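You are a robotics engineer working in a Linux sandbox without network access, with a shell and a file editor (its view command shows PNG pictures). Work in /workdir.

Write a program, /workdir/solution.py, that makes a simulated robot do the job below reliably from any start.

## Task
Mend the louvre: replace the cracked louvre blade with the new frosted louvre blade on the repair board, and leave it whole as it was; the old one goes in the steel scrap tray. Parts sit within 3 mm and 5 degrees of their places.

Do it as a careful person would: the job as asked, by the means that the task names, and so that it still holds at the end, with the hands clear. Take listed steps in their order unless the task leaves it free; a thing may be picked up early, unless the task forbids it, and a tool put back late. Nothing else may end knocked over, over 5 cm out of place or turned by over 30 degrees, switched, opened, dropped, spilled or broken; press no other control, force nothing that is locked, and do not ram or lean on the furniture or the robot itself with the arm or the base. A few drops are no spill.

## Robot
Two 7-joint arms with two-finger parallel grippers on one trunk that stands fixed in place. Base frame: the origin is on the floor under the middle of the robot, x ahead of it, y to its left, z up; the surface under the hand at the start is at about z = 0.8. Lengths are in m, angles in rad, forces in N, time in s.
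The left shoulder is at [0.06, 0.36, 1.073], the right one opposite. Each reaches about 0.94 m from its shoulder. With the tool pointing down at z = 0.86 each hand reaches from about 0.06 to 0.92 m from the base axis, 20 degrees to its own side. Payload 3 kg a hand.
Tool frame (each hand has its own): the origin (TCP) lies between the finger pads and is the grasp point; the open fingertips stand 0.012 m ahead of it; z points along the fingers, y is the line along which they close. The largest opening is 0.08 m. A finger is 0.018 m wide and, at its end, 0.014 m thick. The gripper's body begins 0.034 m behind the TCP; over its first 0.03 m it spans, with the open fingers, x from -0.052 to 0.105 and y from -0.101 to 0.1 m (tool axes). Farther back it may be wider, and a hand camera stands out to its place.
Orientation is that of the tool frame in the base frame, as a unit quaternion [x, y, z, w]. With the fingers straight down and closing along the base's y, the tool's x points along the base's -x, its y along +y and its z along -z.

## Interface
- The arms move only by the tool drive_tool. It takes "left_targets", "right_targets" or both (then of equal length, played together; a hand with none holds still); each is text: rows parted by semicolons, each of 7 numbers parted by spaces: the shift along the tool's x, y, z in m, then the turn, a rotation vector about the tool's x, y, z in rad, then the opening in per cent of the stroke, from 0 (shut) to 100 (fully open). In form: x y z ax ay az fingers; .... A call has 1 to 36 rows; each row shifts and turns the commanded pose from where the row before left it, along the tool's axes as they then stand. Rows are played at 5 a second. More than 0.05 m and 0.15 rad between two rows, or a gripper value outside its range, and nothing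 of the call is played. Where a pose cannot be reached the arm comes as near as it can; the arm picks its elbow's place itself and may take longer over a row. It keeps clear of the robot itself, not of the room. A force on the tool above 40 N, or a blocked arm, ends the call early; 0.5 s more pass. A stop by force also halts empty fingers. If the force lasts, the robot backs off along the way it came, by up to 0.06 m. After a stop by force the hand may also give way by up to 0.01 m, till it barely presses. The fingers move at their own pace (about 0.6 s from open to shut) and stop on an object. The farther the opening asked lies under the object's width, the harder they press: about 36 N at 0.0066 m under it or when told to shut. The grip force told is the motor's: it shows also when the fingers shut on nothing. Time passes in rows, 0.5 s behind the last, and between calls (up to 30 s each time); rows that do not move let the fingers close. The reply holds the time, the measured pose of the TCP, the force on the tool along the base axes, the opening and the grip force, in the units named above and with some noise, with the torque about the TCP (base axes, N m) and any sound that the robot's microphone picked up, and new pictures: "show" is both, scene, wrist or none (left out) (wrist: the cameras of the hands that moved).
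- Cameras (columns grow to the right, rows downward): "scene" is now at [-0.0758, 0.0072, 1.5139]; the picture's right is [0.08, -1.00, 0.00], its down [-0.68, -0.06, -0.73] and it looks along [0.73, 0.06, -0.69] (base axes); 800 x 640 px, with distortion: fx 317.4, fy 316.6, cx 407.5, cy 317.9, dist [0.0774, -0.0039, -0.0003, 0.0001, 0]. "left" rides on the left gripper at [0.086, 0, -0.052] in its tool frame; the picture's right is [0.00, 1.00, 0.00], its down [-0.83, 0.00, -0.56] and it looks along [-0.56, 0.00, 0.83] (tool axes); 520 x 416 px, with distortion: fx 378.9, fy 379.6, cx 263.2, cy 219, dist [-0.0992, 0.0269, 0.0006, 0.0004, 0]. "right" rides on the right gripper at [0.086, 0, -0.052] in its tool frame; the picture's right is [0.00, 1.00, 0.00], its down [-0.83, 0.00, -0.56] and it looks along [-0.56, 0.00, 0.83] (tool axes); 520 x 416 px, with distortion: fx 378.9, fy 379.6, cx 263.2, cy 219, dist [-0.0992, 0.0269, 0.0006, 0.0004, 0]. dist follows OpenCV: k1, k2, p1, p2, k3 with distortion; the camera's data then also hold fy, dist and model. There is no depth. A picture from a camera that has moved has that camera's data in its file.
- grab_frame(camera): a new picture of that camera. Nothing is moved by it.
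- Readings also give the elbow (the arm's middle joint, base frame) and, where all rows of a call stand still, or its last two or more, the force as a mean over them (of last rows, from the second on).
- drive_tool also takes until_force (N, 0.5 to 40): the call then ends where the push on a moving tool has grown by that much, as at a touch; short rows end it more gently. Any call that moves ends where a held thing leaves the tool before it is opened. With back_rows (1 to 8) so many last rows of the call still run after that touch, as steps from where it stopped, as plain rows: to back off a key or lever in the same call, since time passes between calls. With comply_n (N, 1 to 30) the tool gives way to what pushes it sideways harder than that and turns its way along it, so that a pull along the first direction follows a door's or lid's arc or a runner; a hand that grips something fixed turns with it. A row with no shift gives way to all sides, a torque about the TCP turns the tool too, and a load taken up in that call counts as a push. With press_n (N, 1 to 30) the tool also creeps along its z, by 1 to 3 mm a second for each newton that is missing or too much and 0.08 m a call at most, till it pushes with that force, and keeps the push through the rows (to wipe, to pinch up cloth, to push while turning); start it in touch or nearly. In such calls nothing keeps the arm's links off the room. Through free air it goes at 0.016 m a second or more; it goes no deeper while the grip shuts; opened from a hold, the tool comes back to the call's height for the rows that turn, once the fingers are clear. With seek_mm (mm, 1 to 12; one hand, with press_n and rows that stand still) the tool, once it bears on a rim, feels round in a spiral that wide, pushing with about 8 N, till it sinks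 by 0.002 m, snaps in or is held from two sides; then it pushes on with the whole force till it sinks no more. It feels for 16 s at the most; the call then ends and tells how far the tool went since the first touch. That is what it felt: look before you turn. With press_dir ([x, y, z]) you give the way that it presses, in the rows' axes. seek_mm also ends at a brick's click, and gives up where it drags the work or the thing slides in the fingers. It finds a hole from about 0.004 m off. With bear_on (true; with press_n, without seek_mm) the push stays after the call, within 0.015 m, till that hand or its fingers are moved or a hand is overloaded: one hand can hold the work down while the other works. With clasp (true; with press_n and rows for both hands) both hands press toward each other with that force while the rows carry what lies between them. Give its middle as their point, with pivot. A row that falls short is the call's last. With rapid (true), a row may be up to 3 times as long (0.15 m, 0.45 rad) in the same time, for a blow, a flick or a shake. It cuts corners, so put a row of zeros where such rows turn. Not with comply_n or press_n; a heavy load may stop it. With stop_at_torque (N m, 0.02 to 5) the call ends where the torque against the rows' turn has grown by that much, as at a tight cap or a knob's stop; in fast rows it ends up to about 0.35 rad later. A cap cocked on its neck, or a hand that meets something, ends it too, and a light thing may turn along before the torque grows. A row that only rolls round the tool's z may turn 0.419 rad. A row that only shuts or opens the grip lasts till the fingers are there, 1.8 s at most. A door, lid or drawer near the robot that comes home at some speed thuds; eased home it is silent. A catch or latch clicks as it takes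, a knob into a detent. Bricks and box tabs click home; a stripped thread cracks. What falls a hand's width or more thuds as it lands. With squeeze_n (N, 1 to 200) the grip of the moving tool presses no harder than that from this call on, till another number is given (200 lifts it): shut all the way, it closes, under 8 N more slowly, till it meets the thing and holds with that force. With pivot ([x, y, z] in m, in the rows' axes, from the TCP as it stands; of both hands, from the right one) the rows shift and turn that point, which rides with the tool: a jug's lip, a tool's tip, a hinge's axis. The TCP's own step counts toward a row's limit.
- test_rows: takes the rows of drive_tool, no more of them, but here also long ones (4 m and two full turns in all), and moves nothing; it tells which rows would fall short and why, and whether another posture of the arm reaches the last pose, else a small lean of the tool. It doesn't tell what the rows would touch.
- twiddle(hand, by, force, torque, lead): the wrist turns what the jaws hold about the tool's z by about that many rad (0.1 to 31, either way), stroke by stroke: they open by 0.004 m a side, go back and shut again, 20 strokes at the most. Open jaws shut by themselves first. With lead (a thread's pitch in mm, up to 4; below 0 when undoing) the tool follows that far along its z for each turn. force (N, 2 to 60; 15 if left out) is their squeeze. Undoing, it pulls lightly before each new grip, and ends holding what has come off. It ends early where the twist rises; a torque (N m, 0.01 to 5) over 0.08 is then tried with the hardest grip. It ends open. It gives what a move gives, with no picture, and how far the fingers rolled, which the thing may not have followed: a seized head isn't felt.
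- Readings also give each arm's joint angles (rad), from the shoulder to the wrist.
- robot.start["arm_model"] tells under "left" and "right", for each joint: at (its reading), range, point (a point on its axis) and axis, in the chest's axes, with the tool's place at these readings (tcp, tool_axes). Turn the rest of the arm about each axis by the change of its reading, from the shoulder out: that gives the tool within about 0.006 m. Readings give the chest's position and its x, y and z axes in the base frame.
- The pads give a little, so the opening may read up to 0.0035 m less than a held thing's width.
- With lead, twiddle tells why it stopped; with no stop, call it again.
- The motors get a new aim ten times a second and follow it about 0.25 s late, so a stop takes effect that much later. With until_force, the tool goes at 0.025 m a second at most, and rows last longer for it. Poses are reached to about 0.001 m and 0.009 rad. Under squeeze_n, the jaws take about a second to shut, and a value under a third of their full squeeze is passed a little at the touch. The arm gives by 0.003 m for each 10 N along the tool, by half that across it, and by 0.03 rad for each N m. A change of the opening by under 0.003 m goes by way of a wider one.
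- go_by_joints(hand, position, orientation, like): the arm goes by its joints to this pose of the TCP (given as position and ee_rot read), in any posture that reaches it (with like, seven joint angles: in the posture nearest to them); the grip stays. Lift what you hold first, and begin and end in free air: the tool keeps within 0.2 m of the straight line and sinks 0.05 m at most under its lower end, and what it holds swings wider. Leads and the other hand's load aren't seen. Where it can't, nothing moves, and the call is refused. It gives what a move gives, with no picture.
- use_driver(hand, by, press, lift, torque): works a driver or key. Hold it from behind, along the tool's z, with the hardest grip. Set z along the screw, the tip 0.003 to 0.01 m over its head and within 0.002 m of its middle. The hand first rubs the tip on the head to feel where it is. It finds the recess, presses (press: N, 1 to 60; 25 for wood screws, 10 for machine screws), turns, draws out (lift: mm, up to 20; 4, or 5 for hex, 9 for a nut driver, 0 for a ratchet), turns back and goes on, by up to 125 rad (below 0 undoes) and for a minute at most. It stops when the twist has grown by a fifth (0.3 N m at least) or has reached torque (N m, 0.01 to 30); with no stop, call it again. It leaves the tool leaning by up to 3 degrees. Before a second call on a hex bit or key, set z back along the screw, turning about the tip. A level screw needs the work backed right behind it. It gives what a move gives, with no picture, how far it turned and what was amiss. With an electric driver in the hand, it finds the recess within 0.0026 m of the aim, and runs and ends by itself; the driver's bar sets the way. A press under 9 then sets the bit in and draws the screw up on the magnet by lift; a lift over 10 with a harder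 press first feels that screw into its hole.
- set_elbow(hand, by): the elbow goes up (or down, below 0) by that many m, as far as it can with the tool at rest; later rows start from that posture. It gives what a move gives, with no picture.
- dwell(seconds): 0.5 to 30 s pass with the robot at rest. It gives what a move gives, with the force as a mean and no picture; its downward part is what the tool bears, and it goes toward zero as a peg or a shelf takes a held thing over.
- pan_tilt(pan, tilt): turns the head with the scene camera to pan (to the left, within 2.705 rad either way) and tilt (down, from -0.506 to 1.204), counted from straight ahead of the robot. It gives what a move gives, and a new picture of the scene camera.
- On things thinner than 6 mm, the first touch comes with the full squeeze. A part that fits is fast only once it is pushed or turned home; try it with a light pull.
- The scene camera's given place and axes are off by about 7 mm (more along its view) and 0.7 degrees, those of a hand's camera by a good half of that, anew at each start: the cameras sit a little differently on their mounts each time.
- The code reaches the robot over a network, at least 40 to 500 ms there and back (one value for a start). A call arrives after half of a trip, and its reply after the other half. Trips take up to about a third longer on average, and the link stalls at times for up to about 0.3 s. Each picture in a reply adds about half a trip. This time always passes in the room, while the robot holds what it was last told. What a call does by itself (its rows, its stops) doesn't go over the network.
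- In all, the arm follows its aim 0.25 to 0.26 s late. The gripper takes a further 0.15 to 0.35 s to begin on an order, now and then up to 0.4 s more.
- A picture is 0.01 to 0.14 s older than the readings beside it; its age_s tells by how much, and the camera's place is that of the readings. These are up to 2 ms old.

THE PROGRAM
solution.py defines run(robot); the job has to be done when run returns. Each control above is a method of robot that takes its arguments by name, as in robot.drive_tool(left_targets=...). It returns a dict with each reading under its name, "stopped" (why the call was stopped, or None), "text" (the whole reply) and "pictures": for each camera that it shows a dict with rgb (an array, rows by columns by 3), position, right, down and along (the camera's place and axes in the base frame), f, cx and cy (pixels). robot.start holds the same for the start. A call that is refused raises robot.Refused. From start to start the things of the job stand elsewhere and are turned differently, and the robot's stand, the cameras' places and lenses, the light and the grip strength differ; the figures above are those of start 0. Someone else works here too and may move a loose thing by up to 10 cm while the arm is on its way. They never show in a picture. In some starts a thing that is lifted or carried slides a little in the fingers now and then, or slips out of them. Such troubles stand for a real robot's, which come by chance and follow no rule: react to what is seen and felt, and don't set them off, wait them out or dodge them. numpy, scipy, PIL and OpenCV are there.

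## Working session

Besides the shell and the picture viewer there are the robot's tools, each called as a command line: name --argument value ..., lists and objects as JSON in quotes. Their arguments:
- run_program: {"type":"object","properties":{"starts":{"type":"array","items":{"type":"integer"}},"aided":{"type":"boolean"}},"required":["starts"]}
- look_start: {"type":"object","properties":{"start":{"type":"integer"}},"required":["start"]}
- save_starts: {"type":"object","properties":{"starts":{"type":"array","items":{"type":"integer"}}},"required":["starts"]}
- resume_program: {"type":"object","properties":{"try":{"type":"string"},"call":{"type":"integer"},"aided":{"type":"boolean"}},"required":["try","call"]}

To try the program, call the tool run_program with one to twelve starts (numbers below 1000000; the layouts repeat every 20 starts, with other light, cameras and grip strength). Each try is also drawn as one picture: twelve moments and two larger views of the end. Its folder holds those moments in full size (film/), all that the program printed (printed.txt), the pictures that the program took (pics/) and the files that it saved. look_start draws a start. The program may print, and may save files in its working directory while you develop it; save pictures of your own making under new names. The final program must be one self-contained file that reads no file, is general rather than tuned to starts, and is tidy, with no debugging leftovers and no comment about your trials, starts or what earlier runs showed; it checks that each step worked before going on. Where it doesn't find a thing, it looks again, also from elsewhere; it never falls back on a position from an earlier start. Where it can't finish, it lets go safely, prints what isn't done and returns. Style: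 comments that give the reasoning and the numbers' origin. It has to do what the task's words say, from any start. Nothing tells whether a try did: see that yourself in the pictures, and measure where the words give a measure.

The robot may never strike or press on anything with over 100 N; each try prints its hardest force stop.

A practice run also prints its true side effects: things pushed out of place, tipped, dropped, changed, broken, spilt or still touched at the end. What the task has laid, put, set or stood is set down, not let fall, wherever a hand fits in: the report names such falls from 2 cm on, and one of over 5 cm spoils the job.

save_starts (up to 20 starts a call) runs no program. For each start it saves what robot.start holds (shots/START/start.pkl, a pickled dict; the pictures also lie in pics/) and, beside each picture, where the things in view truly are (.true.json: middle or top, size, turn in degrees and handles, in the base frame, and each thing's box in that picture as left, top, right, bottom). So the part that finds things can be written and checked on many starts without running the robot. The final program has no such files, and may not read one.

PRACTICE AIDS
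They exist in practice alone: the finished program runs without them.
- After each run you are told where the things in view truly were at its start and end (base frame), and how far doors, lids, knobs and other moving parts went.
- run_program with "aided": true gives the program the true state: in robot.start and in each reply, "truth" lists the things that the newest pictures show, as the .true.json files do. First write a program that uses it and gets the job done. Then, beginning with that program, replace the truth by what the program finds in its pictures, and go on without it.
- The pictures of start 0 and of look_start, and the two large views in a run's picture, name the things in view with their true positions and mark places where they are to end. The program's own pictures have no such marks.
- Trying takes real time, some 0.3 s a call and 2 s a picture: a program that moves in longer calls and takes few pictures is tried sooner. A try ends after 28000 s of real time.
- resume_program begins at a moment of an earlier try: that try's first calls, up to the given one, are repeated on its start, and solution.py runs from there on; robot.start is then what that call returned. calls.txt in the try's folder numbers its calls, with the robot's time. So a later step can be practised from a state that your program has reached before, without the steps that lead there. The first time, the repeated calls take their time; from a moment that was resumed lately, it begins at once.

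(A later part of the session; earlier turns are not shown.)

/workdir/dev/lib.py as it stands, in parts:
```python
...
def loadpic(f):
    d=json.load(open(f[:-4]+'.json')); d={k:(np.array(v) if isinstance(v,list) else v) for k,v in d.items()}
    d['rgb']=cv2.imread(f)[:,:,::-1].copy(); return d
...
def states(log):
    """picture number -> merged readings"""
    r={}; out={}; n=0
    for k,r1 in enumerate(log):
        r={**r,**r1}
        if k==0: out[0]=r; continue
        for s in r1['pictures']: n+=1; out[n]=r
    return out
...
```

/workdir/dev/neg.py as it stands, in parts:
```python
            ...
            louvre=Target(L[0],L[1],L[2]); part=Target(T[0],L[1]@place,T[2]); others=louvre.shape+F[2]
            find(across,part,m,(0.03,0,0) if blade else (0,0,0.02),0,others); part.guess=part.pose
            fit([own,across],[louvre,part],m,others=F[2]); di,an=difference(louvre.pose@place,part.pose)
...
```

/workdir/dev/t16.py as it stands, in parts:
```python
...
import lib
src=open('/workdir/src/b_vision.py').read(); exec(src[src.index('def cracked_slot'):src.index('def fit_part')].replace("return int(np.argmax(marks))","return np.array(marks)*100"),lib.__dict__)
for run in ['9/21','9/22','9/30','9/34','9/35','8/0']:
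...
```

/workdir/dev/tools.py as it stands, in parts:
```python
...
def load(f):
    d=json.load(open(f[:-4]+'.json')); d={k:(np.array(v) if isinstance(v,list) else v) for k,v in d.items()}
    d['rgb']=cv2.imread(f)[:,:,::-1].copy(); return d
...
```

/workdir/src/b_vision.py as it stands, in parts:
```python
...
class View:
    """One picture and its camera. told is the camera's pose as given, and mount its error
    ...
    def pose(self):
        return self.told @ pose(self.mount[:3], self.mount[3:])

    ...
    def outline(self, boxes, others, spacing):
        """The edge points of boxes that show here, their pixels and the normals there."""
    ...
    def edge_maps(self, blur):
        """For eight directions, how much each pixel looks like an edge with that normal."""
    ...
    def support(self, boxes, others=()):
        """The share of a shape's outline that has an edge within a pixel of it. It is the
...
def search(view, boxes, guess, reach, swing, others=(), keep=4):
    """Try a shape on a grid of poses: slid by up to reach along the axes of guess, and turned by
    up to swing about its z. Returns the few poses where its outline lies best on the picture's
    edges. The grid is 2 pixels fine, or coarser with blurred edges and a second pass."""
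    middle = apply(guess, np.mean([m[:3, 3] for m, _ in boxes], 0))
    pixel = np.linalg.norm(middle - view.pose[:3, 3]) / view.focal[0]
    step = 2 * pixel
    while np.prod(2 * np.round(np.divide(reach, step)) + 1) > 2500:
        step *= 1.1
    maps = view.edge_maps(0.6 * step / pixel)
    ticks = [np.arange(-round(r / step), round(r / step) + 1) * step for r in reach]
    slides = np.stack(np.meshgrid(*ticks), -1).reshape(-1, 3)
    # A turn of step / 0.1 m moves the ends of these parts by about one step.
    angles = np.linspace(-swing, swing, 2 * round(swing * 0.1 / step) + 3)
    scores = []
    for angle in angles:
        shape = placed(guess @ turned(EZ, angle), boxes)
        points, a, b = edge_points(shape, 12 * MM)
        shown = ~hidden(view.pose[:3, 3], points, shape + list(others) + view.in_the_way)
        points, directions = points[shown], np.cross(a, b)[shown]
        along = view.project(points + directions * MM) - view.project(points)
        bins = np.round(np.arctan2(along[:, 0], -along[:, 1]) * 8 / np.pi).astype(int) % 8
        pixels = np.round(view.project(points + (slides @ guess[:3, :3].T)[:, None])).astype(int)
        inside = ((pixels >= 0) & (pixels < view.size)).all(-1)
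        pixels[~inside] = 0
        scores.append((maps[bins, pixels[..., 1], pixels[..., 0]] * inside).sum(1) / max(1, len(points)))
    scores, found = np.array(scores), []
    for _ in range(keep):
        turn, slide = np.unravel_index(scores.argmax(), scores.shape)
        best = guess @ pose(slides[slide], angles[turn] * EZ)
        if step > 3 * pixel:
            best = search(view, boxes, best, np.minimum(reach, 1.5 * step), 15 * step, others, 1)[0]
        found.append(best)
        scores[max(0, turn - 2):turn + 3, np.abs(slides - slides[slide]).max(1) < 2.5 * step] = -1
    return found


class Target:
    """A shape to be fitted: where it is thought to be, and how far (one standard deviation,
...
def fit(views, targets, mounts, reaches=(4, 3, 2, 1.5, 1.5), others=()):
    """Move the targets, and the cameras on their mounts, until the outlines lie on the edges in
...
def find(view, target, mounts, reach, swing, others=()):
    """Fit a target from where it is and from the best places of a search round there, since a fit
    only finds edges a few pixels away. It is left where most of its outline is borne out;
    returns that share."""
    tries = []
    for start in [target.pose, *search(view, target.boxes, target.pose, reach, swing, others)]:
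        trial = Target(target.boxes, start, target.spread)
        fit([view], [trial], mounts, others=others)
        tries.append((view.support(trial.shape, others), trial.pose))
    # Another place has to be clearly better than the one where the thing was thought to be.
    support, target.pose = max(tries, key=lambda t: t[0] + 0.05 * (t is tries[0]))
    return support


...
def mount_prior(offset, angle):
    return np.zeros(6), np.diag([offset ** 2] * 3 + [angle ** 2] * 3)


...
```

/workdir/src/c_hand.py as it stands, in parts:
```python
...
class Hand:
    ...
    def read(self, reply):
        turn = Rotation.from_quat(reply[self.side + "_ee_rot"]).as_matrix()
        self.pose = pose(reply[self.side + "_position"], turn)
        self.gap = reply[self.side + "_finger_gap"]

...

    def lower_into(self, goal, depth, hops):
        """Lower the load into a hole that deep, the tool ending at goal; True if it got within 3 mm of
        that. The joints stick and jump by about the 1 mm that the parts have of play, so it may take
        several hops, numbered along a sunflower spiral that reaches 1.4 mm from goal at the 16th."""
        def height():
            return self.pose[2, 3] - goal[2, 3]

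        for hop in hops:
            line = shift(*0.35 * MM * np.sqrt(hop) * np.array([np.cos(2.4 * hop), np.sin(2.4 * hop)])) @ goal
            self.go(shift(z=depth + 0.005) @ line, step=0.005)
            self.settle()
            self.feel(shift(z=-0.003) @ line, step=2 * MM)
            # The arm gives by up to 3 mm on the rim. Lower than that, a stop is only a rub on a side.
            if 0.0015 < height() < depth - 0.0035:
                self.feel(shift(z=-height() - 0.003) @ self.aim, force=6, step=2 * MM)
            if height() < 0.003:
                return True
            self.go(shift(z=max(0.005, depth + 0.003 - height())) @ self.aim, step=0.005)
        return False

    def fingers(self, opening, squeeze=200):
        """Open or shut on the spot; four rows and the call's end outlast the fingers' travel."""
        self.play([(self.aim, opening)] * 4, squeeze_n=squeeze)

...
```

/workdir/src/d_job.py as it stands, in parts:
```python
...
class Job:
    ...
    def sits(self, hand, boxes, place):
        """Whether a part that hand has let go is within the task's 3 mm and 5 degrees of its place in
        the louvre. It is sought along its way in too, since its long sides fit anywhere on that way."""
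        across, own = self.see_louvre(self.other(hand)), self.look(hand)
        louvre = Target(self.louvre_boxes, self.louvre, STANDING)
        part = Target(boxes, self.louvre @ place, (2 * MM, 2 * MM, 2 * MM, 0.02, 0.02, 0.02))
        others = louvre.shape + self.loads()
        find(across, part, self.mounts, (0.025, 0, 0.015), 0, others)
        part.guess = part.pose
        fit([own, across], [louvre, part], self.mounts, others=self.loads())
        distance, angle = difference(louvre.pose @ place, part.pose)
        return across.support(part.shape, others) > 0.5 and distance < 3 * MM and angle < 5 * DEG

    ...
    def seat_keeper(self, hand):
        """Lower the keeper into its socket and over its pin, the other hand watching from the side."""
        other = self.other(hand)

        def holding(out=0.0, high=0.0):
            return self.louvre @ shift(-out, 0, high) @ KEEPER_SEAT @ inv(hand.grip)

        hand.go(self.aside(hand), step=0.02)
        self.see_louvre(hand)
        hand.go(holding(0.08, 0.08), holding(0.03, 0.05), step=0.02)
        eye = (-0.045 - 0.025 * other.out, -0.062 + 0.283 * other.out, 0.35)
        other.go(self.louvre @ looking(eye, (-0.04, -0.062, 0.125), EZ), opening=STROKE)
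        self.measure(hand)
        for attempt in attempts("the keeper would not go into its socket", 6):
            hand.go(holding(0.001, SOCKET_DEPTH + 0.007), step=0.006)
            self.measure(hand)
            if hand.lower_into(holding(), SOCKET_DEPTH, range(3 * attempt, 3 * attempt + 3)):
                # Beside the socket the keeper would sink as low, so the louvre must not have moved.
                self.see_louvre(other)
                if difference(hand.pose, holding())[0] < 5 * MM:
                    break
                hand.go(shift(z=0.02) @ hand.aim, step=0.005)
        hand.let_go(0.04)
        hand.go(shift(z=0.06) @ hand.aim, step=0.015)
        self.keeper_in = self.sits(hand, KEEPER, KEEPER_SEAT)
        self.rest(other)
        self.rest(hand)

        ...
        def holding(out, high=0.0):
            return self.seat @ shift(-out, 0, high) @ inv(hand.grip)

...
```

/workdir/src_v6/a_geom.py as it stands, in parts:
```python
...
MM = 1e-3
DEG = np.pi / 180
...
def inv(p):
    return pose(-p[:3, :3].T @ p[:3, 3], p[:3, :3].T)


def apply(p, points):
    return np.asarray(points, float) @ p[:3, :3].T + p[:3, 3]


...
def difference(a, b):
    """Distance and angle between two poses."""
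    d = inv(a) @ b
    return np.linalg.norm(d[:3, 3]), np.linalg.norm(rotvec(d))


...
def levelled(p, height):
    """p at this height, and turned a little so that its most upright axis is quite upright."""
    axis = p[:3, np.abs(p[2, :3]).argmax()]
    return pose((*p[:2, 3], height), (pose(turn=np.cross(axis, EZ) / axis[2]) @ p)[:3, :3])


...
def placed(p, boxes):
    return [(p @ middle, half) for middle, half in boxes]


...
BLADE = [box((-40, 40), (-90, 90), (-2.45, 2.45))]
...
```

View /workdir/v/m.png

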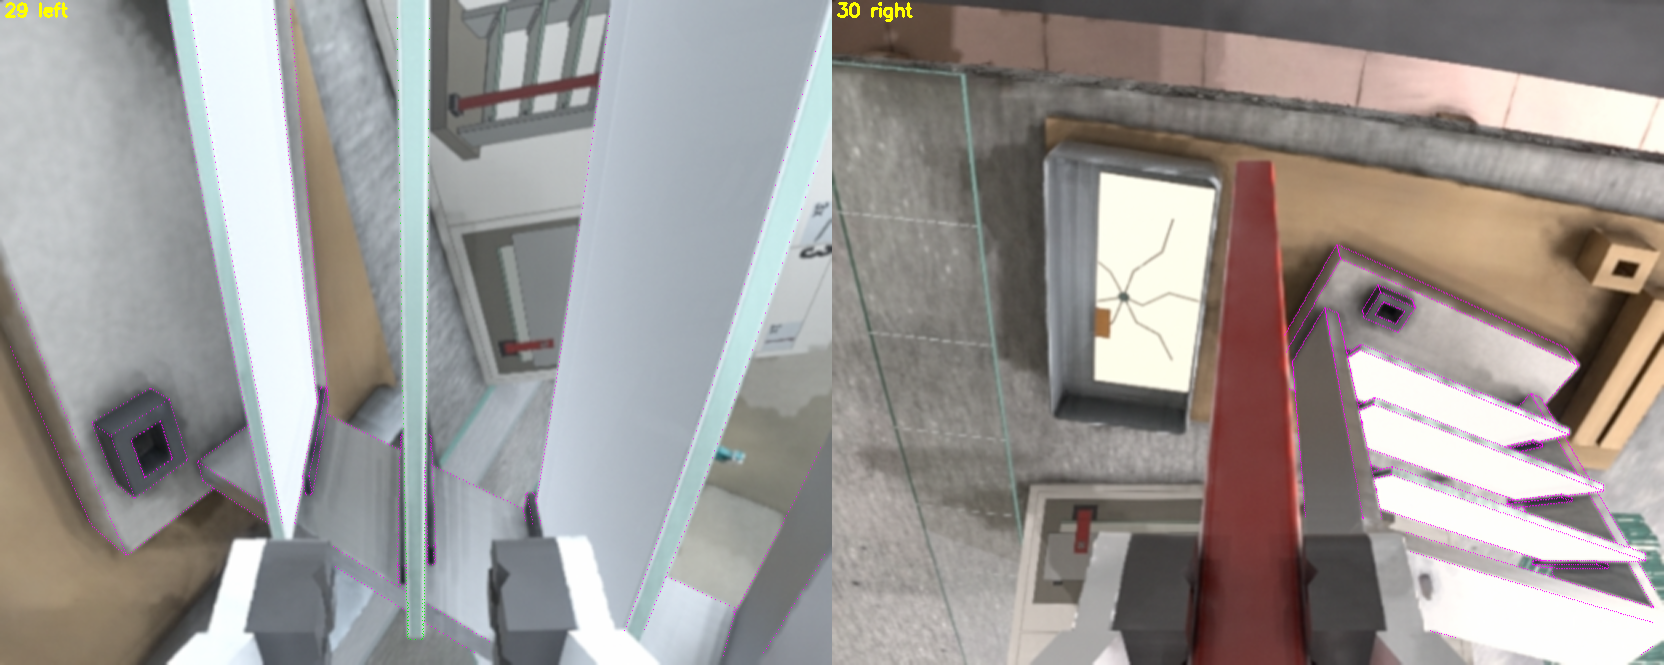

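```bash
cd /workdir/dev && cat > neg2.py <<'EOF'
from lib import *
for run in sum([sorted(glob.glob('/workdir/runs/%03d_start*'%int(a))) for a in sys.argv[1:]],[]):
    try: log,fits=pickle.load(open(run+'/log.pkl','rb'))
    except Exception: continue
    fs=sorted(glob.glob(run+'/pics/*.png')); st=states(log)
    for F in fits:
        if len(F[0])!=2 or len(F[1])!=2 or abs(F[1][1][2][0]-2e-3)>1e-6 or len(F[0][0])<5 or len(F[1][1][0])!=1: continue
        L,T=F[1]; pics=[loadpic(fs[v[0]+2]) for v in F[0]]
        own,across=[View(v[1],p,v[4],v[2],v[3]) for v,p in zip(F[0],pics)]
        m={v[1]:(v[2],mount_prior(0.1*MM,0.0005)[1]) for v in F[0]}
        others=placed(L[1],L[0])+F[2]; out=[]
        for s in [T[1],*search(across,T[0],T[1],(0.03,0,0),0,others)]:
            t=Target(T[0],s,T[2]); fit([across],[t],m,others=others); out.append('%.1f>%.1f:%.2f'%((inv(T[1])@s)[0,3]*1e3,(inv(T[1])@t.pose)[0,3]*1e3,across.support(t.shape,others)))
        print(run[14:],F[0][1][0],*out)
EOF
OMP_NUM_THREADS=1 python3 neg2.py 14 15 17 20 21 24 25 27
```

```text
014_start30 25 0.0>0.5:0.93 0.0>0.5:0.93 6.8>7.7:0.61 -6.8>-6.7:0.70 13.6>13.1:0.65
014_start40 25 0.0>0.4:0.97 0.0>0.4:0.97 -6.8>-5.0:0.93 6.8>7.6:0.60 -13.7>-12.3:0.60
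014_start41 25 0.0>0.1:0.88 -2.3>-1.4:0.88 4.6>3.1:0.90 -9.2>-8.9:0.68 11.5>11.5:0.67
014_start42 27 0.0>0.3:0.89 0.0>0.3:0.89 7.1>7.8:0.69 -7.1>-6.9:0.68 14.1>13.7:0.49
014_start43 25 0.0>-0.0:0.91 0.0>-0.0:0.91 -7.0>-7.2:0.79 7.0>7.3:0.82 13.9>12.9:0.80
014_start44 25 0.0>-0.0:0.92 0.0>-0.0:0.92 -6.9>-7.1:0.69 6.9>7.1:0.58 -13.9>-12.5:0.64
014_start45 25 0.0>0.4:0.89 0.0>0.4:0.89 7.0>7.9:0.68 -7.0>-7.0:0.66 14.0>13.7:0.59
014_start46 25 0.0>0.7:0.95 0.0>0.7:0.95 7.0>5.7:0.89 -7.0>-6.6:0.68 13.9>13.5:0.54
014_start48 25 0.0>0.5:0.93 0.0>0.5:0.93 7.0>8.0:0.60 -7.0>-6.9:0.65 14.1>13.7:0.60
014_start49 26 0.0>0.4:0.97 0.0>0.4:0.97 6.9>7.4:0.73 -6.9>-4.8:0.90 13.7>12.9:0.66
014_start51 25 0.0>0.2:0.93 -2.4>-1.3:0.93 4.7>3.6:0.94 -9.5>-8.8:0.68 11.9>11.4:0.64
015_start62 25 0.0>0.2:0.86 0.0>0.2:0.86 6.9>7.6:0.64 -6.9>-7.3:0.65 13.8>13.4:0.56
017_start47 25 0.0>0.3:0.99 0.0>0.3:0.99 -8.3>-8.0:0.71 8.3>7.1:0.49 -16.5>-14.3:0.62
017_start52 25 0.0>0.3:0.96 0.0>0.3:0.96 -6.9>-7.1:0.70 6.9>5.7:0.99 -13.8>-12.3:0.65
017_start55 25 0.0>0.3:1.00 0.0>0.3:1.00 8.0>8.6:0.60 -8.0>-7.7:0.61 16.1>15.1:0.53
017_start56 27 0.0>-0.0:0.99 0.0>-0.0:0.99 -6.9>-7.4:0.86 6.9>5.3:0.99 13.9>13.0:0.65
017_start57 27 0.0>-0.1:0.97 0.0>-0.1:0.97 -6.9>-7.5:0.71 6.9>7.2:0.79 13.9>13.0:0.59
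017_start59 25 0.0>-0.2:0.93 0.0>-0.2:0.93 7.0>7.4:0.66 -7.0>-7.6:0.71 14.1>13.1:0.57
017_start61 25 0.0>0.2:0.88 0.0>0.2:0.88 7.0>7.6:0.63 -7.0>-5.2:0.87 14.0>13.4:0.60
020_start40 27 0.0>-0.0:0.97 0.0>-0.0:0.97 -6.9>-7.4:0.82 6.9>7.4:0.60 -13.7>-12.6:0.85
020_start47 25 0.0>0.5:0.87 0.0>0.5:0.87 -8.2>-7.7:0.70 8.2>7.3:0.37 16.5>15.9:0.64
020_start50 25 0.0>-0.3:0.87 0.0>-0.3:0.87 -7.0>-5.7:0.84 7.0>7.3:0.65 -14.0>-13.1:0.65
020_start54 25 0.0>-0.2:0.91 0.0>-0.2:0.91 -8.1>-5.7:0.88 8.1>8.4:0.80 -16.2>-14.1:0.55
024_start127 28 0.0>0.2:0.94 0.0>0.2:0.94 8.2>7.5:0.42 -8.2>-7.7:0.70 16.4>15.7:0.33
024_start130 30 0.0>0.1:0.93 0.0>0.1:0.93 -7.0>-7.3:0.68 7.0>7.5:0.64 -13.9>-12.6:0.64
024_start134 28 0.0>0.0:0.99 0.0>0.0:0.99 8.2>8.6:0.83 -8.2>-5.5:0.94 16.3>15.4:0.64
024_start135 28 0.0>-0.1:0.94 0.0>-0.1:0.94 -8.0>-7.9:0.72 8.0>8.1:0.67 16.1>15.2:0.64
024_start137 28 0.0>0.4:1.00 0.0>0.4:1.00 7.1>5.8:1.00 -7.1>-6.9:0.66 14.2>13.7:0.79
024_start40 28 0.0>0.1:0.93 0.0>0.1:0.93 6.8>7.5:0.49 -6.8>-7.2:0.62 13.7>13.1:0.58
025_start122 33 0.0>0.1:0.90 0.0>0.1:0.90 7.0>7.5:0.71 -7.0>-7.2:0.66 14.1>13.2:0.61
025_start128 19 0.0>0.1:0.93 0.0>0.1:0.93 -6.9>-7.2:0.63 6.9>7.4:0.56 -13.8>-13.0:0.46
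025_start132 32 0.0>0.4:0.89 0.0>0.4:0.89 7.1>5.9:0.94 -7.1>-7.1:0.68 14.2>13.8:0.71
027_start201 28 0.0>-0.1:0.90 -2.3>-2.0:0.90 4.7>3.5:0.94 -9.3>-9.4:0.86 11.7>11.5:0.83
027_start202 28 0.0>0.3:0.89 0.0>0.3:0.89 6.9>7.6:0.90 -6.9>-7.1:0.79 13.9>13.3:0.80
027_start203 28 0.0>-0.4:0.88 0.0>-0.4:0.88 7.1>7.1:0.67 -7.1>-6.0:0.87 14.3>13.9:0.56
027_start204 28 0.0>0.2:0.86 0.0>0.2:0.86 -6.9>-7.2:0.65 6.9>7.5:0.70 -13.7>-12.4:0.64
027_start205 28 0.0>-0.0:0.87 0.0>-0.0:0.87 7.0>7.4:0.66 -7.0>-7.4:0.67 14.0>13.3:0.56
027_start209 31 0.0>-0.1:0.94 0.0>-0.1:0.94 6.9>7.3:0.87 -6.9>-7.4:0.75 13.9>13.1:0.40
027_start211 30 0.0>-0.1:0.97 0.0>-0.1:0.97 -7.1>-7.6:0.72 7.1>7.4:0.77 14.2>13.5:0.60
027_start213 29 0.0>0.3:0.87 0.0>0.3:0.87 7.0>7.6:0.63 -7.0>-7.1:0.65 13.9>13.3:0.69
027_start216 28 0.0>-0.1:0.92 0.0>-0.1:0.92 -6.9>-7.4:0.61 6.9>5.8:0.45 13.8>13.2:0.48
027_start218 28 0.0>-0.1:0.87 0.0>-0.1:0.87 -7.0>-7.5:0.65 7.0>7.4:0.77 -13.9>-12.8:0.65
```

```bash
cd /workdir/dev && sed -i 's/find(across,part,m,(0.03,0,0) if blade else (0,0,0.02),0,others); part.guess=part.pose/part.pose=search(across,part.boxes,part.guess,(0.03,0,0) if blade else (0,0,0.02),0,others,1)[0]/' neg.py && (OMP_NUM_THREADS=1 timeout 560 python3 neg.py '(4,6,11,20)' 27 24 > /tmp/n1.txt &  OMP_NUM_THREADS=1 timeout 560 python3 neg.py '(0,)' 14 15 17 20 21 24 25 27; wait; cat /tmp/n1.txt)
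```

```text
('blade', 'left', 0) 41 accepted 41 across [0.76 0.92 1.  ] dist [0.11 0.69 1.56 1.83] ang 0.8
('blade', 'right', 0) 1 accepted 1 across [0.93 0.93 0.93] dist [0.5 0.5 0.5 0.5] ang 0.4
('keeper', 'left', 0) 49 accepted 49 across [0.86 0.92 0.98] dist [0.2  0.79 1.01 1.15] ang 1.9
('keeper', 'right', 0) 41 accepted 37 across [0.18 0.79 0.89] dist [0.33 0.75 1.28 4.04] ang 1.1
('blade', 'left', 4) 16 accepted 1 across [0.87 0.92 0.99] dist [2.46 3.74 4.18 4.49] ang 0.9
('blade', 'left', 6) 16 accepted 0 across [0.78 0.93 0.98] dist [4.26 5.43 5.91 6.27] ang 1.0
('blade', 'left', 11) 16 accepted 0 across [0.66 0.91 1.  ] dist [ 8.2   9.53 10.03 10.48] ang 1.7
('blade', 'left', 20) 16 accepted 0 across [0.2  0.58 0.81] dist [ 2.2   7.4   9.1  15.16] ang 2.8
('keeper', 'left', 4) 16 accepted 1 across [0.85 0.91 0.95] dist [1.45 4.07 4.18 4.31] ang 2.1
('keeper', 'left', 6) 16 accepted 0 across [0.85 0.91 0.95] dist [5.58 5.99 6.1  6.23] ang 2.2
('keeper', 'left', 11) 16 accepted 0 across [0.82 0.91 0.95] dist [10.23 10.8  10.97 11.07] ang 2.4
('keeper', 'left', 20) 16 accepted 0 across [0.09 0.37 0.9 ] dist [ 1.32 18.86 19.51 19.77] ang 2.0
('keeper', 'right', 4) 16 accepted 5 across [0.19 0.73 0.9 ] dist [0.79 3.83 4.1  4.2 ] ang 0.9
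('keeper', 'right', 6) 16 accepted 4 across [0.58 0.75 0.88] dist [1.09 5.69 6.   6.16] ang 0.8
('keeper', 'right', 11) 16 accepted 0 across [0.11 0.57 0.88] dist [ 0.91  7.8  10.72 10.92] ang 1.1
('keeper', 'right', 20) 16 accepted 2 across [0.2  0.29 0.53] dist [0.57 1.08 1.52 2.52] ang 1.4
```

```bash
cd /workdir && python3 - <<'EOF'
p='src/b_vision.py'; s=open(p).read()
s=s.replace('''    # Another place has to be clearly better than the one where the thing was thought to be.
    support, target.pose = max(tries, key=lambda t: t[0] + 0.05 * (t is tries[0]))
''','''    # A thin part also fits with its near edge on the far one, so a later place has to be clearly better.
    support, target.pose = tries[np.argmax([support - 0.05 * k for k, (support, _) in enumerate(tries)])]
''')
open(p,'w').write(s)
EOF
cd dev && sed -i 's/part.pose=search(across,part.boxes,part.guess,(0.03,0,0) if blade else (0,0,0.02),0,others,1)\[0\]/find(across,part,m,(0.03,0,0) if blade else (0,0,0.02),0,others); part.guess=part.pose/' neg.py && (OMP_NUM_THREADS=1 timeout 560 python3 neg.py '(4,6,11,20)' 27 24 > /tmp/n1.txt &  OMP_NUM_THREADS=1 timeout 560 python3 neg.py '(0,)' 14 15 17 20 21 24 25 27; wait; cat /tmp/n1.txt)
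```

```text
('blade', 'left', 0) 41 accepted 41 across [0.86 0.93 1.  ] dist [0.16 0.55 1.47 1.7 ] ang 0.8
('blade', 'right', 0) 1 accepted 1 across [0.93 0.93 0.93] dist [0.53 0.53 0.53 0.53] ang 0.4
('keeper', 'left', 0) 49 accepted 49 across [0.86 0.94 0.99] dist [0.24 0.85 1.1  1.2 ] ang 3.1
('keeper', 'right', 0) 41 accepted 41 across [0.7  0.79 0.89] dist [0.34 0.75 1.14 1.34] ang 1.9
('blade', 'left', 4) 16 accepted 5 across [0.82 0.93 0.99] dist [2.44 3.35 4.7  5.16] ang 1.2
('blade', 'left', 6) 16 accepted 2 across [0.49 0.93 1.  ] dist [1.97 5.75 6.7  7.2 ] ang 1.8
('blade', 'left', 11) 16 accepted 0 across [0.87 0.92 0.98] dist [ 9.46 11.28 11.58 12.19] ang 0.8
('blade', 'left', 20) 16 accepted 0 across [0.87 0.92 0.99] dist [19.1  20.08 20.61 20.76] ang 0.8
('keeper', 'left', 4) 16 accepted 1 across [0.82 0.93 0.97] dist [1.83 4.04 4.23 4.33] ang 3.0
('keeper', 'left', 6) 16 accepted 0 across [0.86 0.93 0.97] dist [5.65 6.02 6.14 6.36] ang 3.0
('keeper', 'left', 11) 16 accepted 0 across [0.86 0.94 0.97] dist [10.59 11.   11.17 11.27] ang 3.0
('keeper', 'left', 20) 16 accepted 0 across [0.86 0.94 0.97] dist [19.58 19.99 20.16 20.25] ang 3.0
('keeper', 'right', 4) 16 accepted 2 across [0.58 0.77 0.89] dist [0.79 4.07 4.33 4.5 ] ang 2.1
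('keeper', 'right', 6) 16 accepted 2 across [0.58 0.78 0.89] dist [1.51 6.13 6.33 6.47] ang 2.1
('keeper', 'right', 11) 16 accepted 0 across [0.55 0.78 0.89] dist [ 6.82 11.06 11.26 11.45] ang 2.1
('keeper', 'right', 20) 16 accepted 0 across [0.56 0.75 0.89] dist [15.41 19.91 20.25 20.42] ang 2.5
```

```bash
cd /workdir && python3 - <<'EOF'
p='src/d_job.py'; s=open(p).read()
s=s.replace('''        find(across, part, self.mounts, (0.025, 0, 0.015), 0, others)
''','''        find(across, part, self.mounts, (0.03, 0, 0) if boxes is BLADE else (0, 0, 0.02), 0, others)
''')
open(p,'w').write(s)
EOF
cd dev && cat > rank.py <<'EOF'
# the search for a part in the fingers, from displaced guesses: old and new choice among the tries
from lib import *
import re, collections
S=collections.defaultdict(list); g=np.random.default_rng(int(sys.argv[1]))
for run in sum([sorted(glob.glob('/workdir/runs/%03d_start*'%int(a))) for a in sys.argv[2:]],[]):
    log,fits=pickle.load(open(run+'/log.pkl','rb')); fs=sorted(glob.glob(run+'/pics/*.png'))
    for F in fits:
        if len(F[0])!=2 or len(F[1])!=2 or abs(F[1][1][2][0]-4e-3)>1e-6: continue
        L,T=F[1]; pics=[loadpic(fs[v[0]+2]) for v in F[0]]; blade=len(T[0])==1
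        own,across=[View(v[1],p,v[4],v[2],v[3]) for v,p in zip(F[0],pics)]
        m={v[1]:(v[2],mount_prior(0.1*MM,0.0005)[1]) for v in F[0]}; others=placed(L[3],L[0])+F[2]
        guess=T[3]@pose((g.uniform(-8,8)*MM,g.uniform(-12,12)*MM,0),(0,0,g.uniform(-6,6)*DEG)); tries=[]
        for s in [guess,*search(across,T[0],guess,(0.02,0.035,0),15*DEG,others)]:
            t=Target(T[0],s,T[2]); fit([across],[t],m,others=others); tries.append((across.support(t.shape,others),t.pose))
        out=[]
        for pen in ([0,.05,.05,.05,.05],np.arange(5)*.05):
            p=tries[np.argmax(np.array([t[0] for t in tries])-pen)][1]
            lou=Target(L[0],L[3],L[2]); t=Target(T[0],guess@levelled(inv(guess)@p,0),T[2]); t.pose=p; fit([own,across],[lou,t],m,others=F[2])
            c=np.array([T[0][0][0][:3,3]+T[0][0][0][:3,:3]@(T[0][0][1]*s) for s in ((1,1,1),(-1,-1,-1))])
            out+=[np.abs(apply(t.pose,c)-apply(T[3],c)).max()*1e3,across.support(t.shape,others)]
        S['blade' if blade else 'keeper',own.camera].append(out)
for k,v in sorted(S.items()):
    v=np.array(v); print(k,len(v),*['| wrong&accepted %d, rejected %d, err %s'%(((v[:,j]>2)&(v[:,j+1]>0.5)).sum(),(v[:,j+1]<=0.5).sum(),np.percentile(v[:,j],[50,90,100]).round(1)) for j in (0,2)])
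EOF
(OMP_NUM_THREADS=1 timeout 560 python3 rank.py 1 27 24 > /tmp/n1.txt &  OMP_NUM_THREADS=1 timeout 560 python3 rank.py 2 17 20 27; wait; cat /tmp/n1.txt)
```

```text
('blade', 'left') 45 | wrong&accepted 0, rejected 0, err [0.3 1.1 1.3] | wrong&accepted 0, rejected 0, err [0.2 1.1 1.5]
('keeper', 'left') 44 | wrong&accepted 1, rejected 0, err [0.1 0.2 4.9] | wrong&accepted 1, rejected 0, err [0.1 0.2 4.9]
('keeper', 'right') 47 | wrong&accepted 1, rejected 4, err [ 0.2  2.8 40.4] | wrong&accepted 1, rejected 4, err [ 0.2  2.1 40.4]
('blade', 'left') 35 | wrong&accepted 0, rejected 0, err [0.3 0.9 1.5] | wrong&accepted 0, rejected 0, err [0.2 0.9 1.5]
('keeper', 'left') 32 | wrong&accepted 1, rejected 0, err [0.1 0.2 4.8] | wrong&accepted 1, rejected 0, err [0.1 0.2 4.8]
('keeper', 'right') 33 | wrong&accepted 2, rejected 0, err [0.2 0.4 4.5] | wrong&accepted 2, rejected 0, err [0.2 0.4 4.5]
```

```bash
cd /workdir && python3 - <<'EOF'
s=open('src/c_hand.py').read(); o=open('src_v6/c_hand.py').read()
s=s[:s.index('    def lower_into')]+o[o.index('    def lower_into'):o.index('    def fingers')]+s[s.index('    def fingers'):]
open('src/c_hand.py','w').write(s)
p='src/d_job.py'; s=open(p).read()
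s=s.replace('''                if difference(hand.pose, holding())[0] < 5 * MM:''','''                if np.linalg.norm((hand.pose - holding())[:2, 3]) < 5 * MM:''')
open(p,'w').write(s)
EOF
cd dev && python3 - <<'EOF'
s=open('rank.py').read()
s=s.replace("        S['blade'","""        if out[2]>2 or out[3]<=0.5: print(run[14:],F[0][1][0],'guess',six(inv(T[3])@guess)[[0,1,5]],'->',six(inv(T[3])@t.pose)[[0,1,5]],'%.2f'%out[3],'true %.2f'%across.support(placed(T[3],T[0]),others),[(round(a,2),*six(inv(T[3])@b)[[0,1,5]].round().tolist()) for a,b in tries])
        S['blade'""").replace("blade=len(T[0])==1\n","blade=len(T[0])==1\n        if blade: continue\n")
open('rank.py','w').write(s)
EOF
(OMP_NUM_THREADS=1 timeout 560 python3 rank.py 1 27 24 > /tmp/n1.txt &  OMP_NUM_THREADS=1 timeout 560 python3 rank.py 2 17 20 27; wait; cat /tmp/n1.txt)
```

```text
017_start55 29 guess [ 0.3  2.2 75.8] -> [ 3.5  2.  69.6] 0.30 true 0.91 [(0.27, 2.0, 2.0, 69.0), (0.15, 5.0, 38.0, -186.0), (0.03, 14.0, 30.0, -172.0), (0.01, 2.0, 30.0, -211.0), (0.28, 16.0, 37.0, -138.0)]
017_start61 31 guess [ -7.2  -2.6 -28.1] -> [-0.  -4.4 -0.7] 0.71 true 0.88 [(0.71, -0.0, -4.0, -2.0), (0.15, 1.0, 29.0, -188.0), (0.27, 0.0, 22.0, -178.0), (0.35, -1.0, 17.0, -185.0), (0.26, 0.0, 29.0, -108.0)]
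020_start40 33 guess [-5.  -1.  35.3] -> [-9.1  0.   9. ] 0.48 true 0.86 [(0.47, -9.0, -0.0, 10.0), (0.15, 9.0, 30.0, -193.0), (0.16, 9.0, 25.0, -164.0), (0.03, 1.0, 36.0, -171.0), (0.07, 11.0, 34.0, -164.0)]
020_start40 37 guess [-7.2 11.4 24. ] -> [  -3.4    4.6 -161. ] 0.47 true 0.83 [(0.28, -10.0, 12.0, 6.0), (0.16, 0.0, 30.0, -167.0), (0.5, -4.0, 5.0, -167.0), (0.23, 3.0, 45.0, -170.0), (0.38, -3.0, 16.0, -173.0)]
020_start50 29 guess [  1.    5.1 -64.4] -> [ -2.7   4.  -65. ] 0.37 true 0.84 [(0.28, -2.0, 5.0, -86.0), (0.02, 12.0, 35.0, -231.0), (0.21, 10.0, 29.0, -246.0), (0.21, 9.0, 24.0, -235.0), (0.33, 6.0, 14.0, -267.0)]
027_start202 33 guess [-1.2 -4.9 31.6] -> [ 0.3 -4.7  2.3] 0.70 true 0.86 [(0.7, -0.0, -5.0, 1.0), (0.19, 1.0, 29.0, -188.0), (0.32, 7.0, 18.0, -250.0), (0.25, 8.0, 22.0, -244.0), (0.14, 9.0, 27.0, -237.0)]
027_start204 37 guess [-3.5 -0.3 82. ] -> [-8.6  1.7 24.3] 0.41 true 0.84 [(0.39, -8.0, 1.0, 29.0), (0.33, 1.0, 32.0, -191.0), (0.17, -6.0, 33.0, -166.0), (0.18, 1.0, 28.0, -189.0), (0.23, -6.0, 26.0, -160.0)]
('keeper', 'left') 44 | wrong&accepted 0, rejected 0, err [0.1 0.2 0.3] | wrong&accepted 0, rejected 0, err [0.1 0.2 0.3]
('keeper', 'right') 47 | wrong&accepted 3, rejected 5, err [ 0.2  7.5 50.9] | wrong&accepted 2, rejected 5, err [ 0.2  7.2 29.8]
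027_start203 31 guess [ 0.3 -9.2 25.9] -> [ 0.1 -8.2  1.1] 0.89 true 0.88 [(0.89, 0.0, -8.0, 1.0), (0.91, 0.0, 0.0, 0.0), (0.74, 0.0, 4.0, 2.0), (0.71, 0.0, 13.0, 1.0), (0.62, 0.0, -5.0, 1.0)]
027_start205 12 guess [ 4.6 -7.4 63.3] -> [-0.2 -5.   0.5] 0.87 true 0.91 [(0.87, 0.0, -5.0, 0.0), (0.69, -0.0, 5.0, -0.0), (0.92, -0.0, 0.0, -0.0), (0.6, 0.0, 9.0, 0.0), (0.87, 0.0, -5.0, 0.0)]
024_start130 35 guess [  0.1   6.8 -42.9] -> [ -3.3   8.9 -67.7] 0.31 true 0.92 [(0.33, -2.0, 8.0, -69.0), (0.01, 13.0, 36.0, -274.0), (0.22, 15.0, 44.0, -275.0), (0.18, 11.0, 30.0, -270.0), (0.2, 9.0, 21.0, -268.0)]
024_start135 33 guess [-4.8 11.7 54.1] -> [-0.   2.1 -1.7] 0.77 true 0.84 [(0.29, -8.0, 11.0, 39.0), (0.8, 0.0, 2.0, -0.0), (0.52, -0.0, 7.0, -2.0), (0.13, -0.0, -7.0, -1.0), (0.47, -3.0, 7.0, -170.0)]
024_start40 33 guess [ -2.2   6.3 -99.2] -> [  -2.3    8.  -100.1] 0.36 true 0.84 [(0.37, -2.0, 8.0, -101.0), (0.02, 9.0, 30.0, -244.0), (0.03, 10.0, 36.0, -264.0), (0.21, 7.0, 24.0, -271.0), (0.08, 11.0, 35.0, -178.0)]
('keeper', 'left') 32 | wrong&accepted 1, rejected 0, err [0.1 0.2 5.1] | wrong&accepted 1, rejected 0, err [0.1 0.2 5. ]
('keeper', 'right') 33 | wrong&accepted 2, rejected 2, err [ 0.2  1.7 18.9] | wrong&accepted 2, rejected 2, err [ 0.2  1.7 18.9]
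```

```bash
cd /workdir/dev && cat slides.py | head -30; OMP_NUM_THREADS=1 python3 slides.py 2>&1 | tail -30 | cut -c1-200; python3 show.py 27/203 31 32 -c2 -s1.6 && cp ../v/m.png ../v/a.png && python3 show.py 27/205 12 13 -c2 -s1.6 && python3 -c "
import cv2,numpy as np
cv2.imwrite('/workdir/v/m2.png',np.vstack([cv2.imread('/workdir/v/a.png'),cv2.imread('/workdir/v/m.png')]))"
```

```text
from lib import *
for run in sys.argv[1:]:
    d,fs,(log,fits)=runpics(run); print('==',run); last={}
    r={}
    for n,r1 in enumerate(log):
        r={**r,**r1}
        if not r.get('truth') or not r['pictures']: continue
        for s in('left','right'):
            if not 0.003<r[s+'_finger_gap']<0.018: last.pop(s,None); continue
            T=pose(r[s+'_position'],Rotation.from_quat(r[s+'_ee_rot']).as_matrix()); want='keeper' if r[s+'_finger_gap']>0.012 else 'blade'
            c=[(apply(inv(T),t['centre'])*1e3,t) for t in r['truth'] if want in t['name'] and 'centre' in t]
            if not c: continue
            p,t=min(c,key=lambda x:np.linalg.norm(x[0]))
            if np.linalg.norm(p)<160 and (s not in last or np.abs(p-last[s]).max()>2): print(n,r['clock'],s,want,p.round(1),'tilt',t.get('tilt'),'gap',r[s+'_finger_gap'],'F',r[s+'_gripper_force']); last[s]=p
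```

View /workdir/v/m2.png

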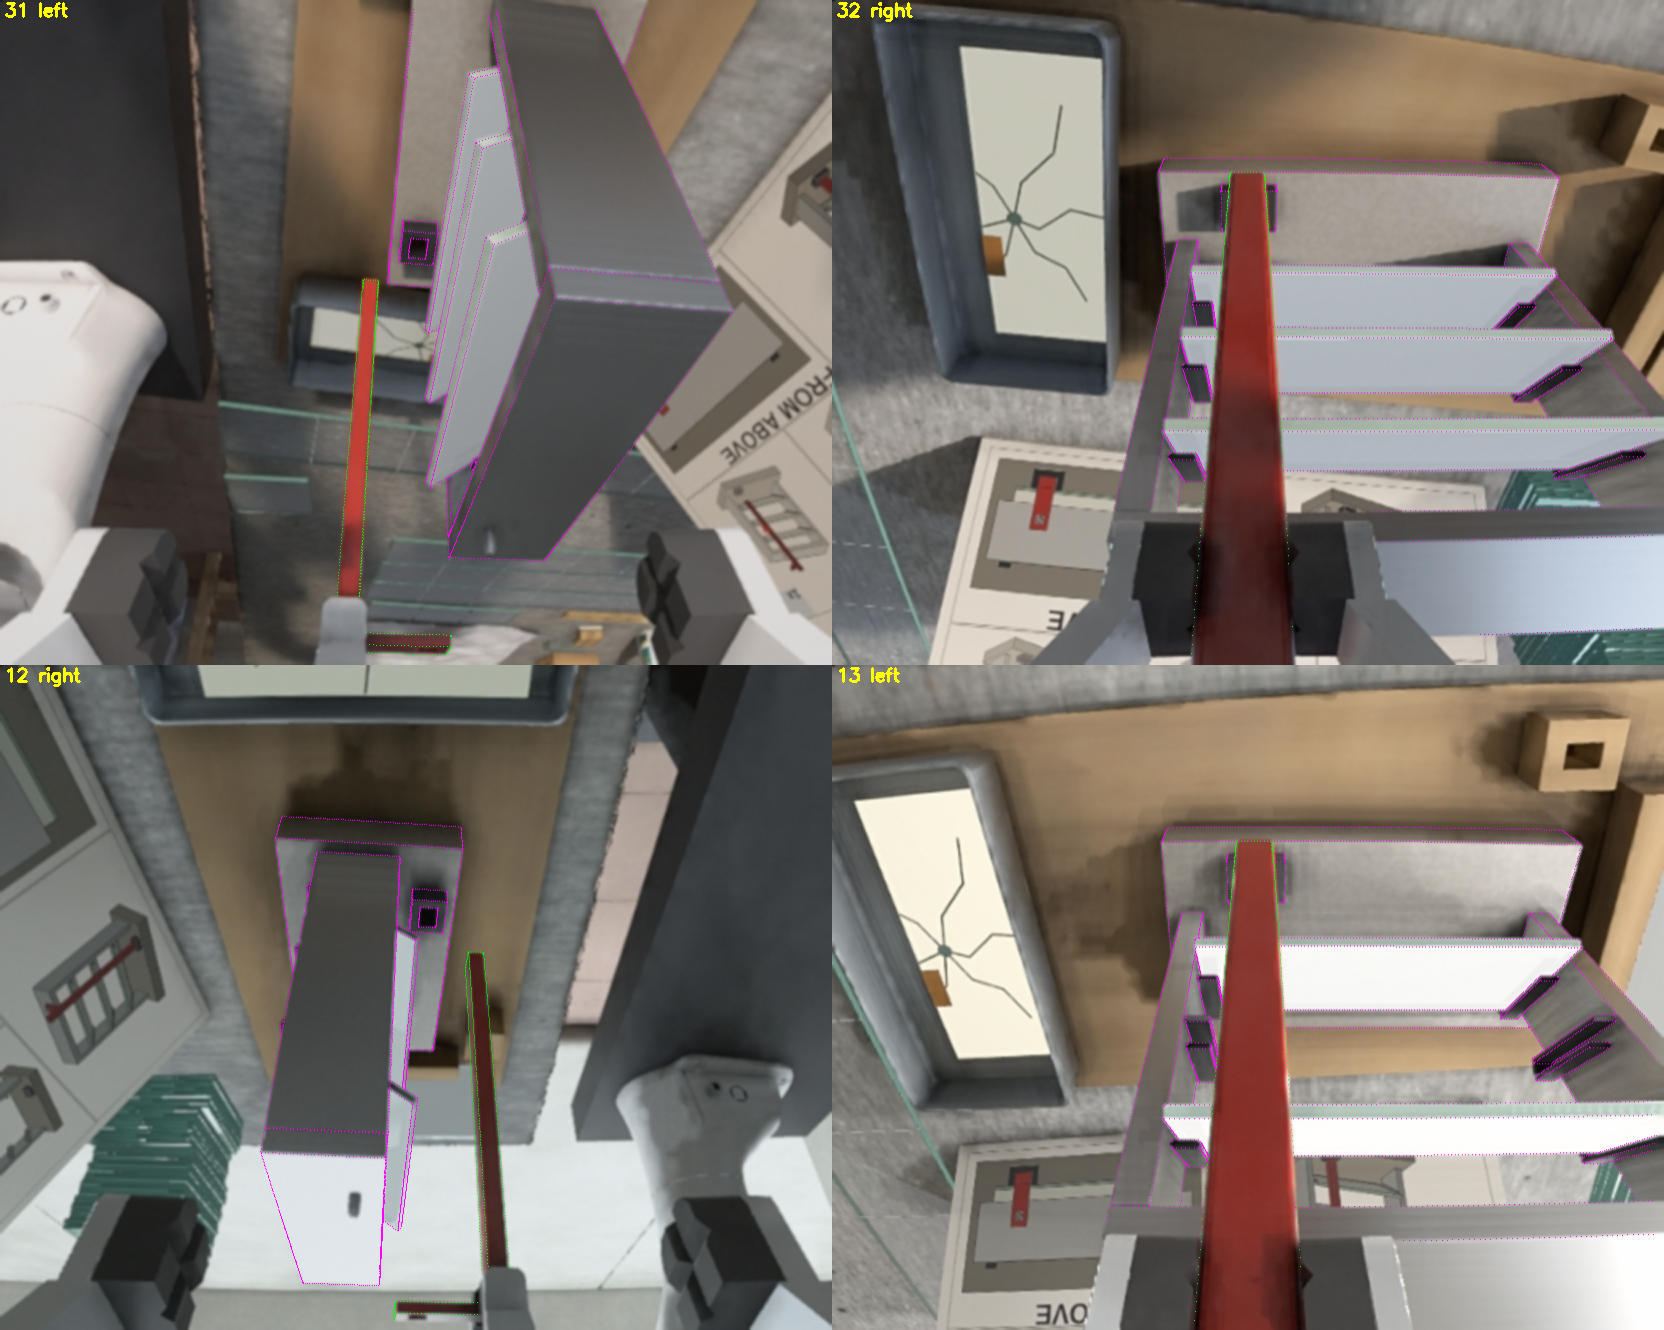

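```bash
cd /workdir && python3 - <<'EOF'
import glob,re,numpy as np
for f in sorted(glob.glob('runs/0[12]*_start*/dbg.txt')):
    if int(f[5:8])<14 or f[5:8]=='025': continue
    out=[]
    for l in open(f):
        m=re.match(r"\s+find20 (\S+) \[(.*?)\] ([12]) at .* moved \[(.*?)\] sup \[(.*?)\]",l)
        if m:
            v=np.array(m[4].split(),float)
            if max(abs(v[0]),abs(v[1]))>3 or abs(v[5])>25: out.append('%s%s %s'%(m[2],'BK'[int(m[3])-1],v[[0,1,5]]))
    if out: print(f[5:-8],*out)
EOF
python3 - <<'EOF'
p='/workdir/src/b_vision.py'; s=open(p).read()
s=s.replace('''    maps = view.edge_maps(0.6 * step / pixel)
''','''    maps = view.edge_maps(0.6 * step / pixel)
    # Only what exceeds chance counts, so a pose gains nothing by showing more or less of its outline.
    maps -= maps.mean()
''')
s=s.replace("inside).sum(1) / max(1, len(points)))","inside).sum(1))")
s=s.replace("2.5 * step] = -1","2.5 * step] = -np.inf")
open(p,'w').write(s)
EOF
cd dev; (OMP_NUM_THREADS=1 timeout 560 python3 rank.py 1 27 24 > /tmp/n1.txt &  OMP_NUM_THREADS=1 timeout 560 python3 rank.py 2 17 20 27; wait; cat /tmp/n1.txt)
```

```text
014_start49 'l28'K [ 0.5 18.5  9.5]
('keeper', 'left') 44 | wrong&accepted 0, rejected 0, err [0.1 0.2 0.3] | wrong&accepted 0, rejected 0, err [0.1 0.2 0.3]
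('keeper', 'right') 47 | wrong&accepted 1, rejected 0, err [0.2 0.3 5.2] | wrong&accepted 0, rejected 0, err [0.2 0.3 1.5]
027_start203 31 guess [ 0.3 -9.2 25.9] -> [ 0.1 -8.2  1.1] 0.89 true 0.88 [(0.89, 0.0, -8.0, 1.0), (0.91, 0.0, 0.0, 0.0), (0.74, 0.0, 4.0, 2.0), (0.71, 0.0, 13.0, 1.0), (0.62, 0.0, -5.0, 1.0)]
027_start205 12 guess [ 4.6 -7.4 63.3] -> [-0.2 -5.   0.5] 0.87 true 0.91 [(0.87, 0.0, -5.0, 0.0), (0.69, -0.0, 5.0, -0.0), (0.92, -0.0, 0.0, -0.0), (0.6, 0.0, 9.0, 0.0), (0.87, 0.0, -5.0, 0.0)]
024_start135 33 guess [-4.8 11.7 54.1] -> [-0.   2.1 -1.7] 0.77 true 0.84 [(0.29, -8.0, 11.0, 39.0), (0.8, 0.0, 2.0, -0.0), (0.52, -0.0, 7.0, -2.0), (0.13, -0.0, -7.0, -1.0), (0.5, 0.0, 12.0, -0.0)]
('keeper', 'left') 32 | wrong&accepted 1, rejected 0, err [0.1 0.2 5.1] | wrong&accepted 1, rejected 0, err [0.1 0.2 5. ]
('keeper', 'right') 33 | wrong&accepted 2, rejected 0, err [0.2 0.4 8.2] | wrong&accepted 2, rejected 0, err [0.2 0.4 8.2]
```

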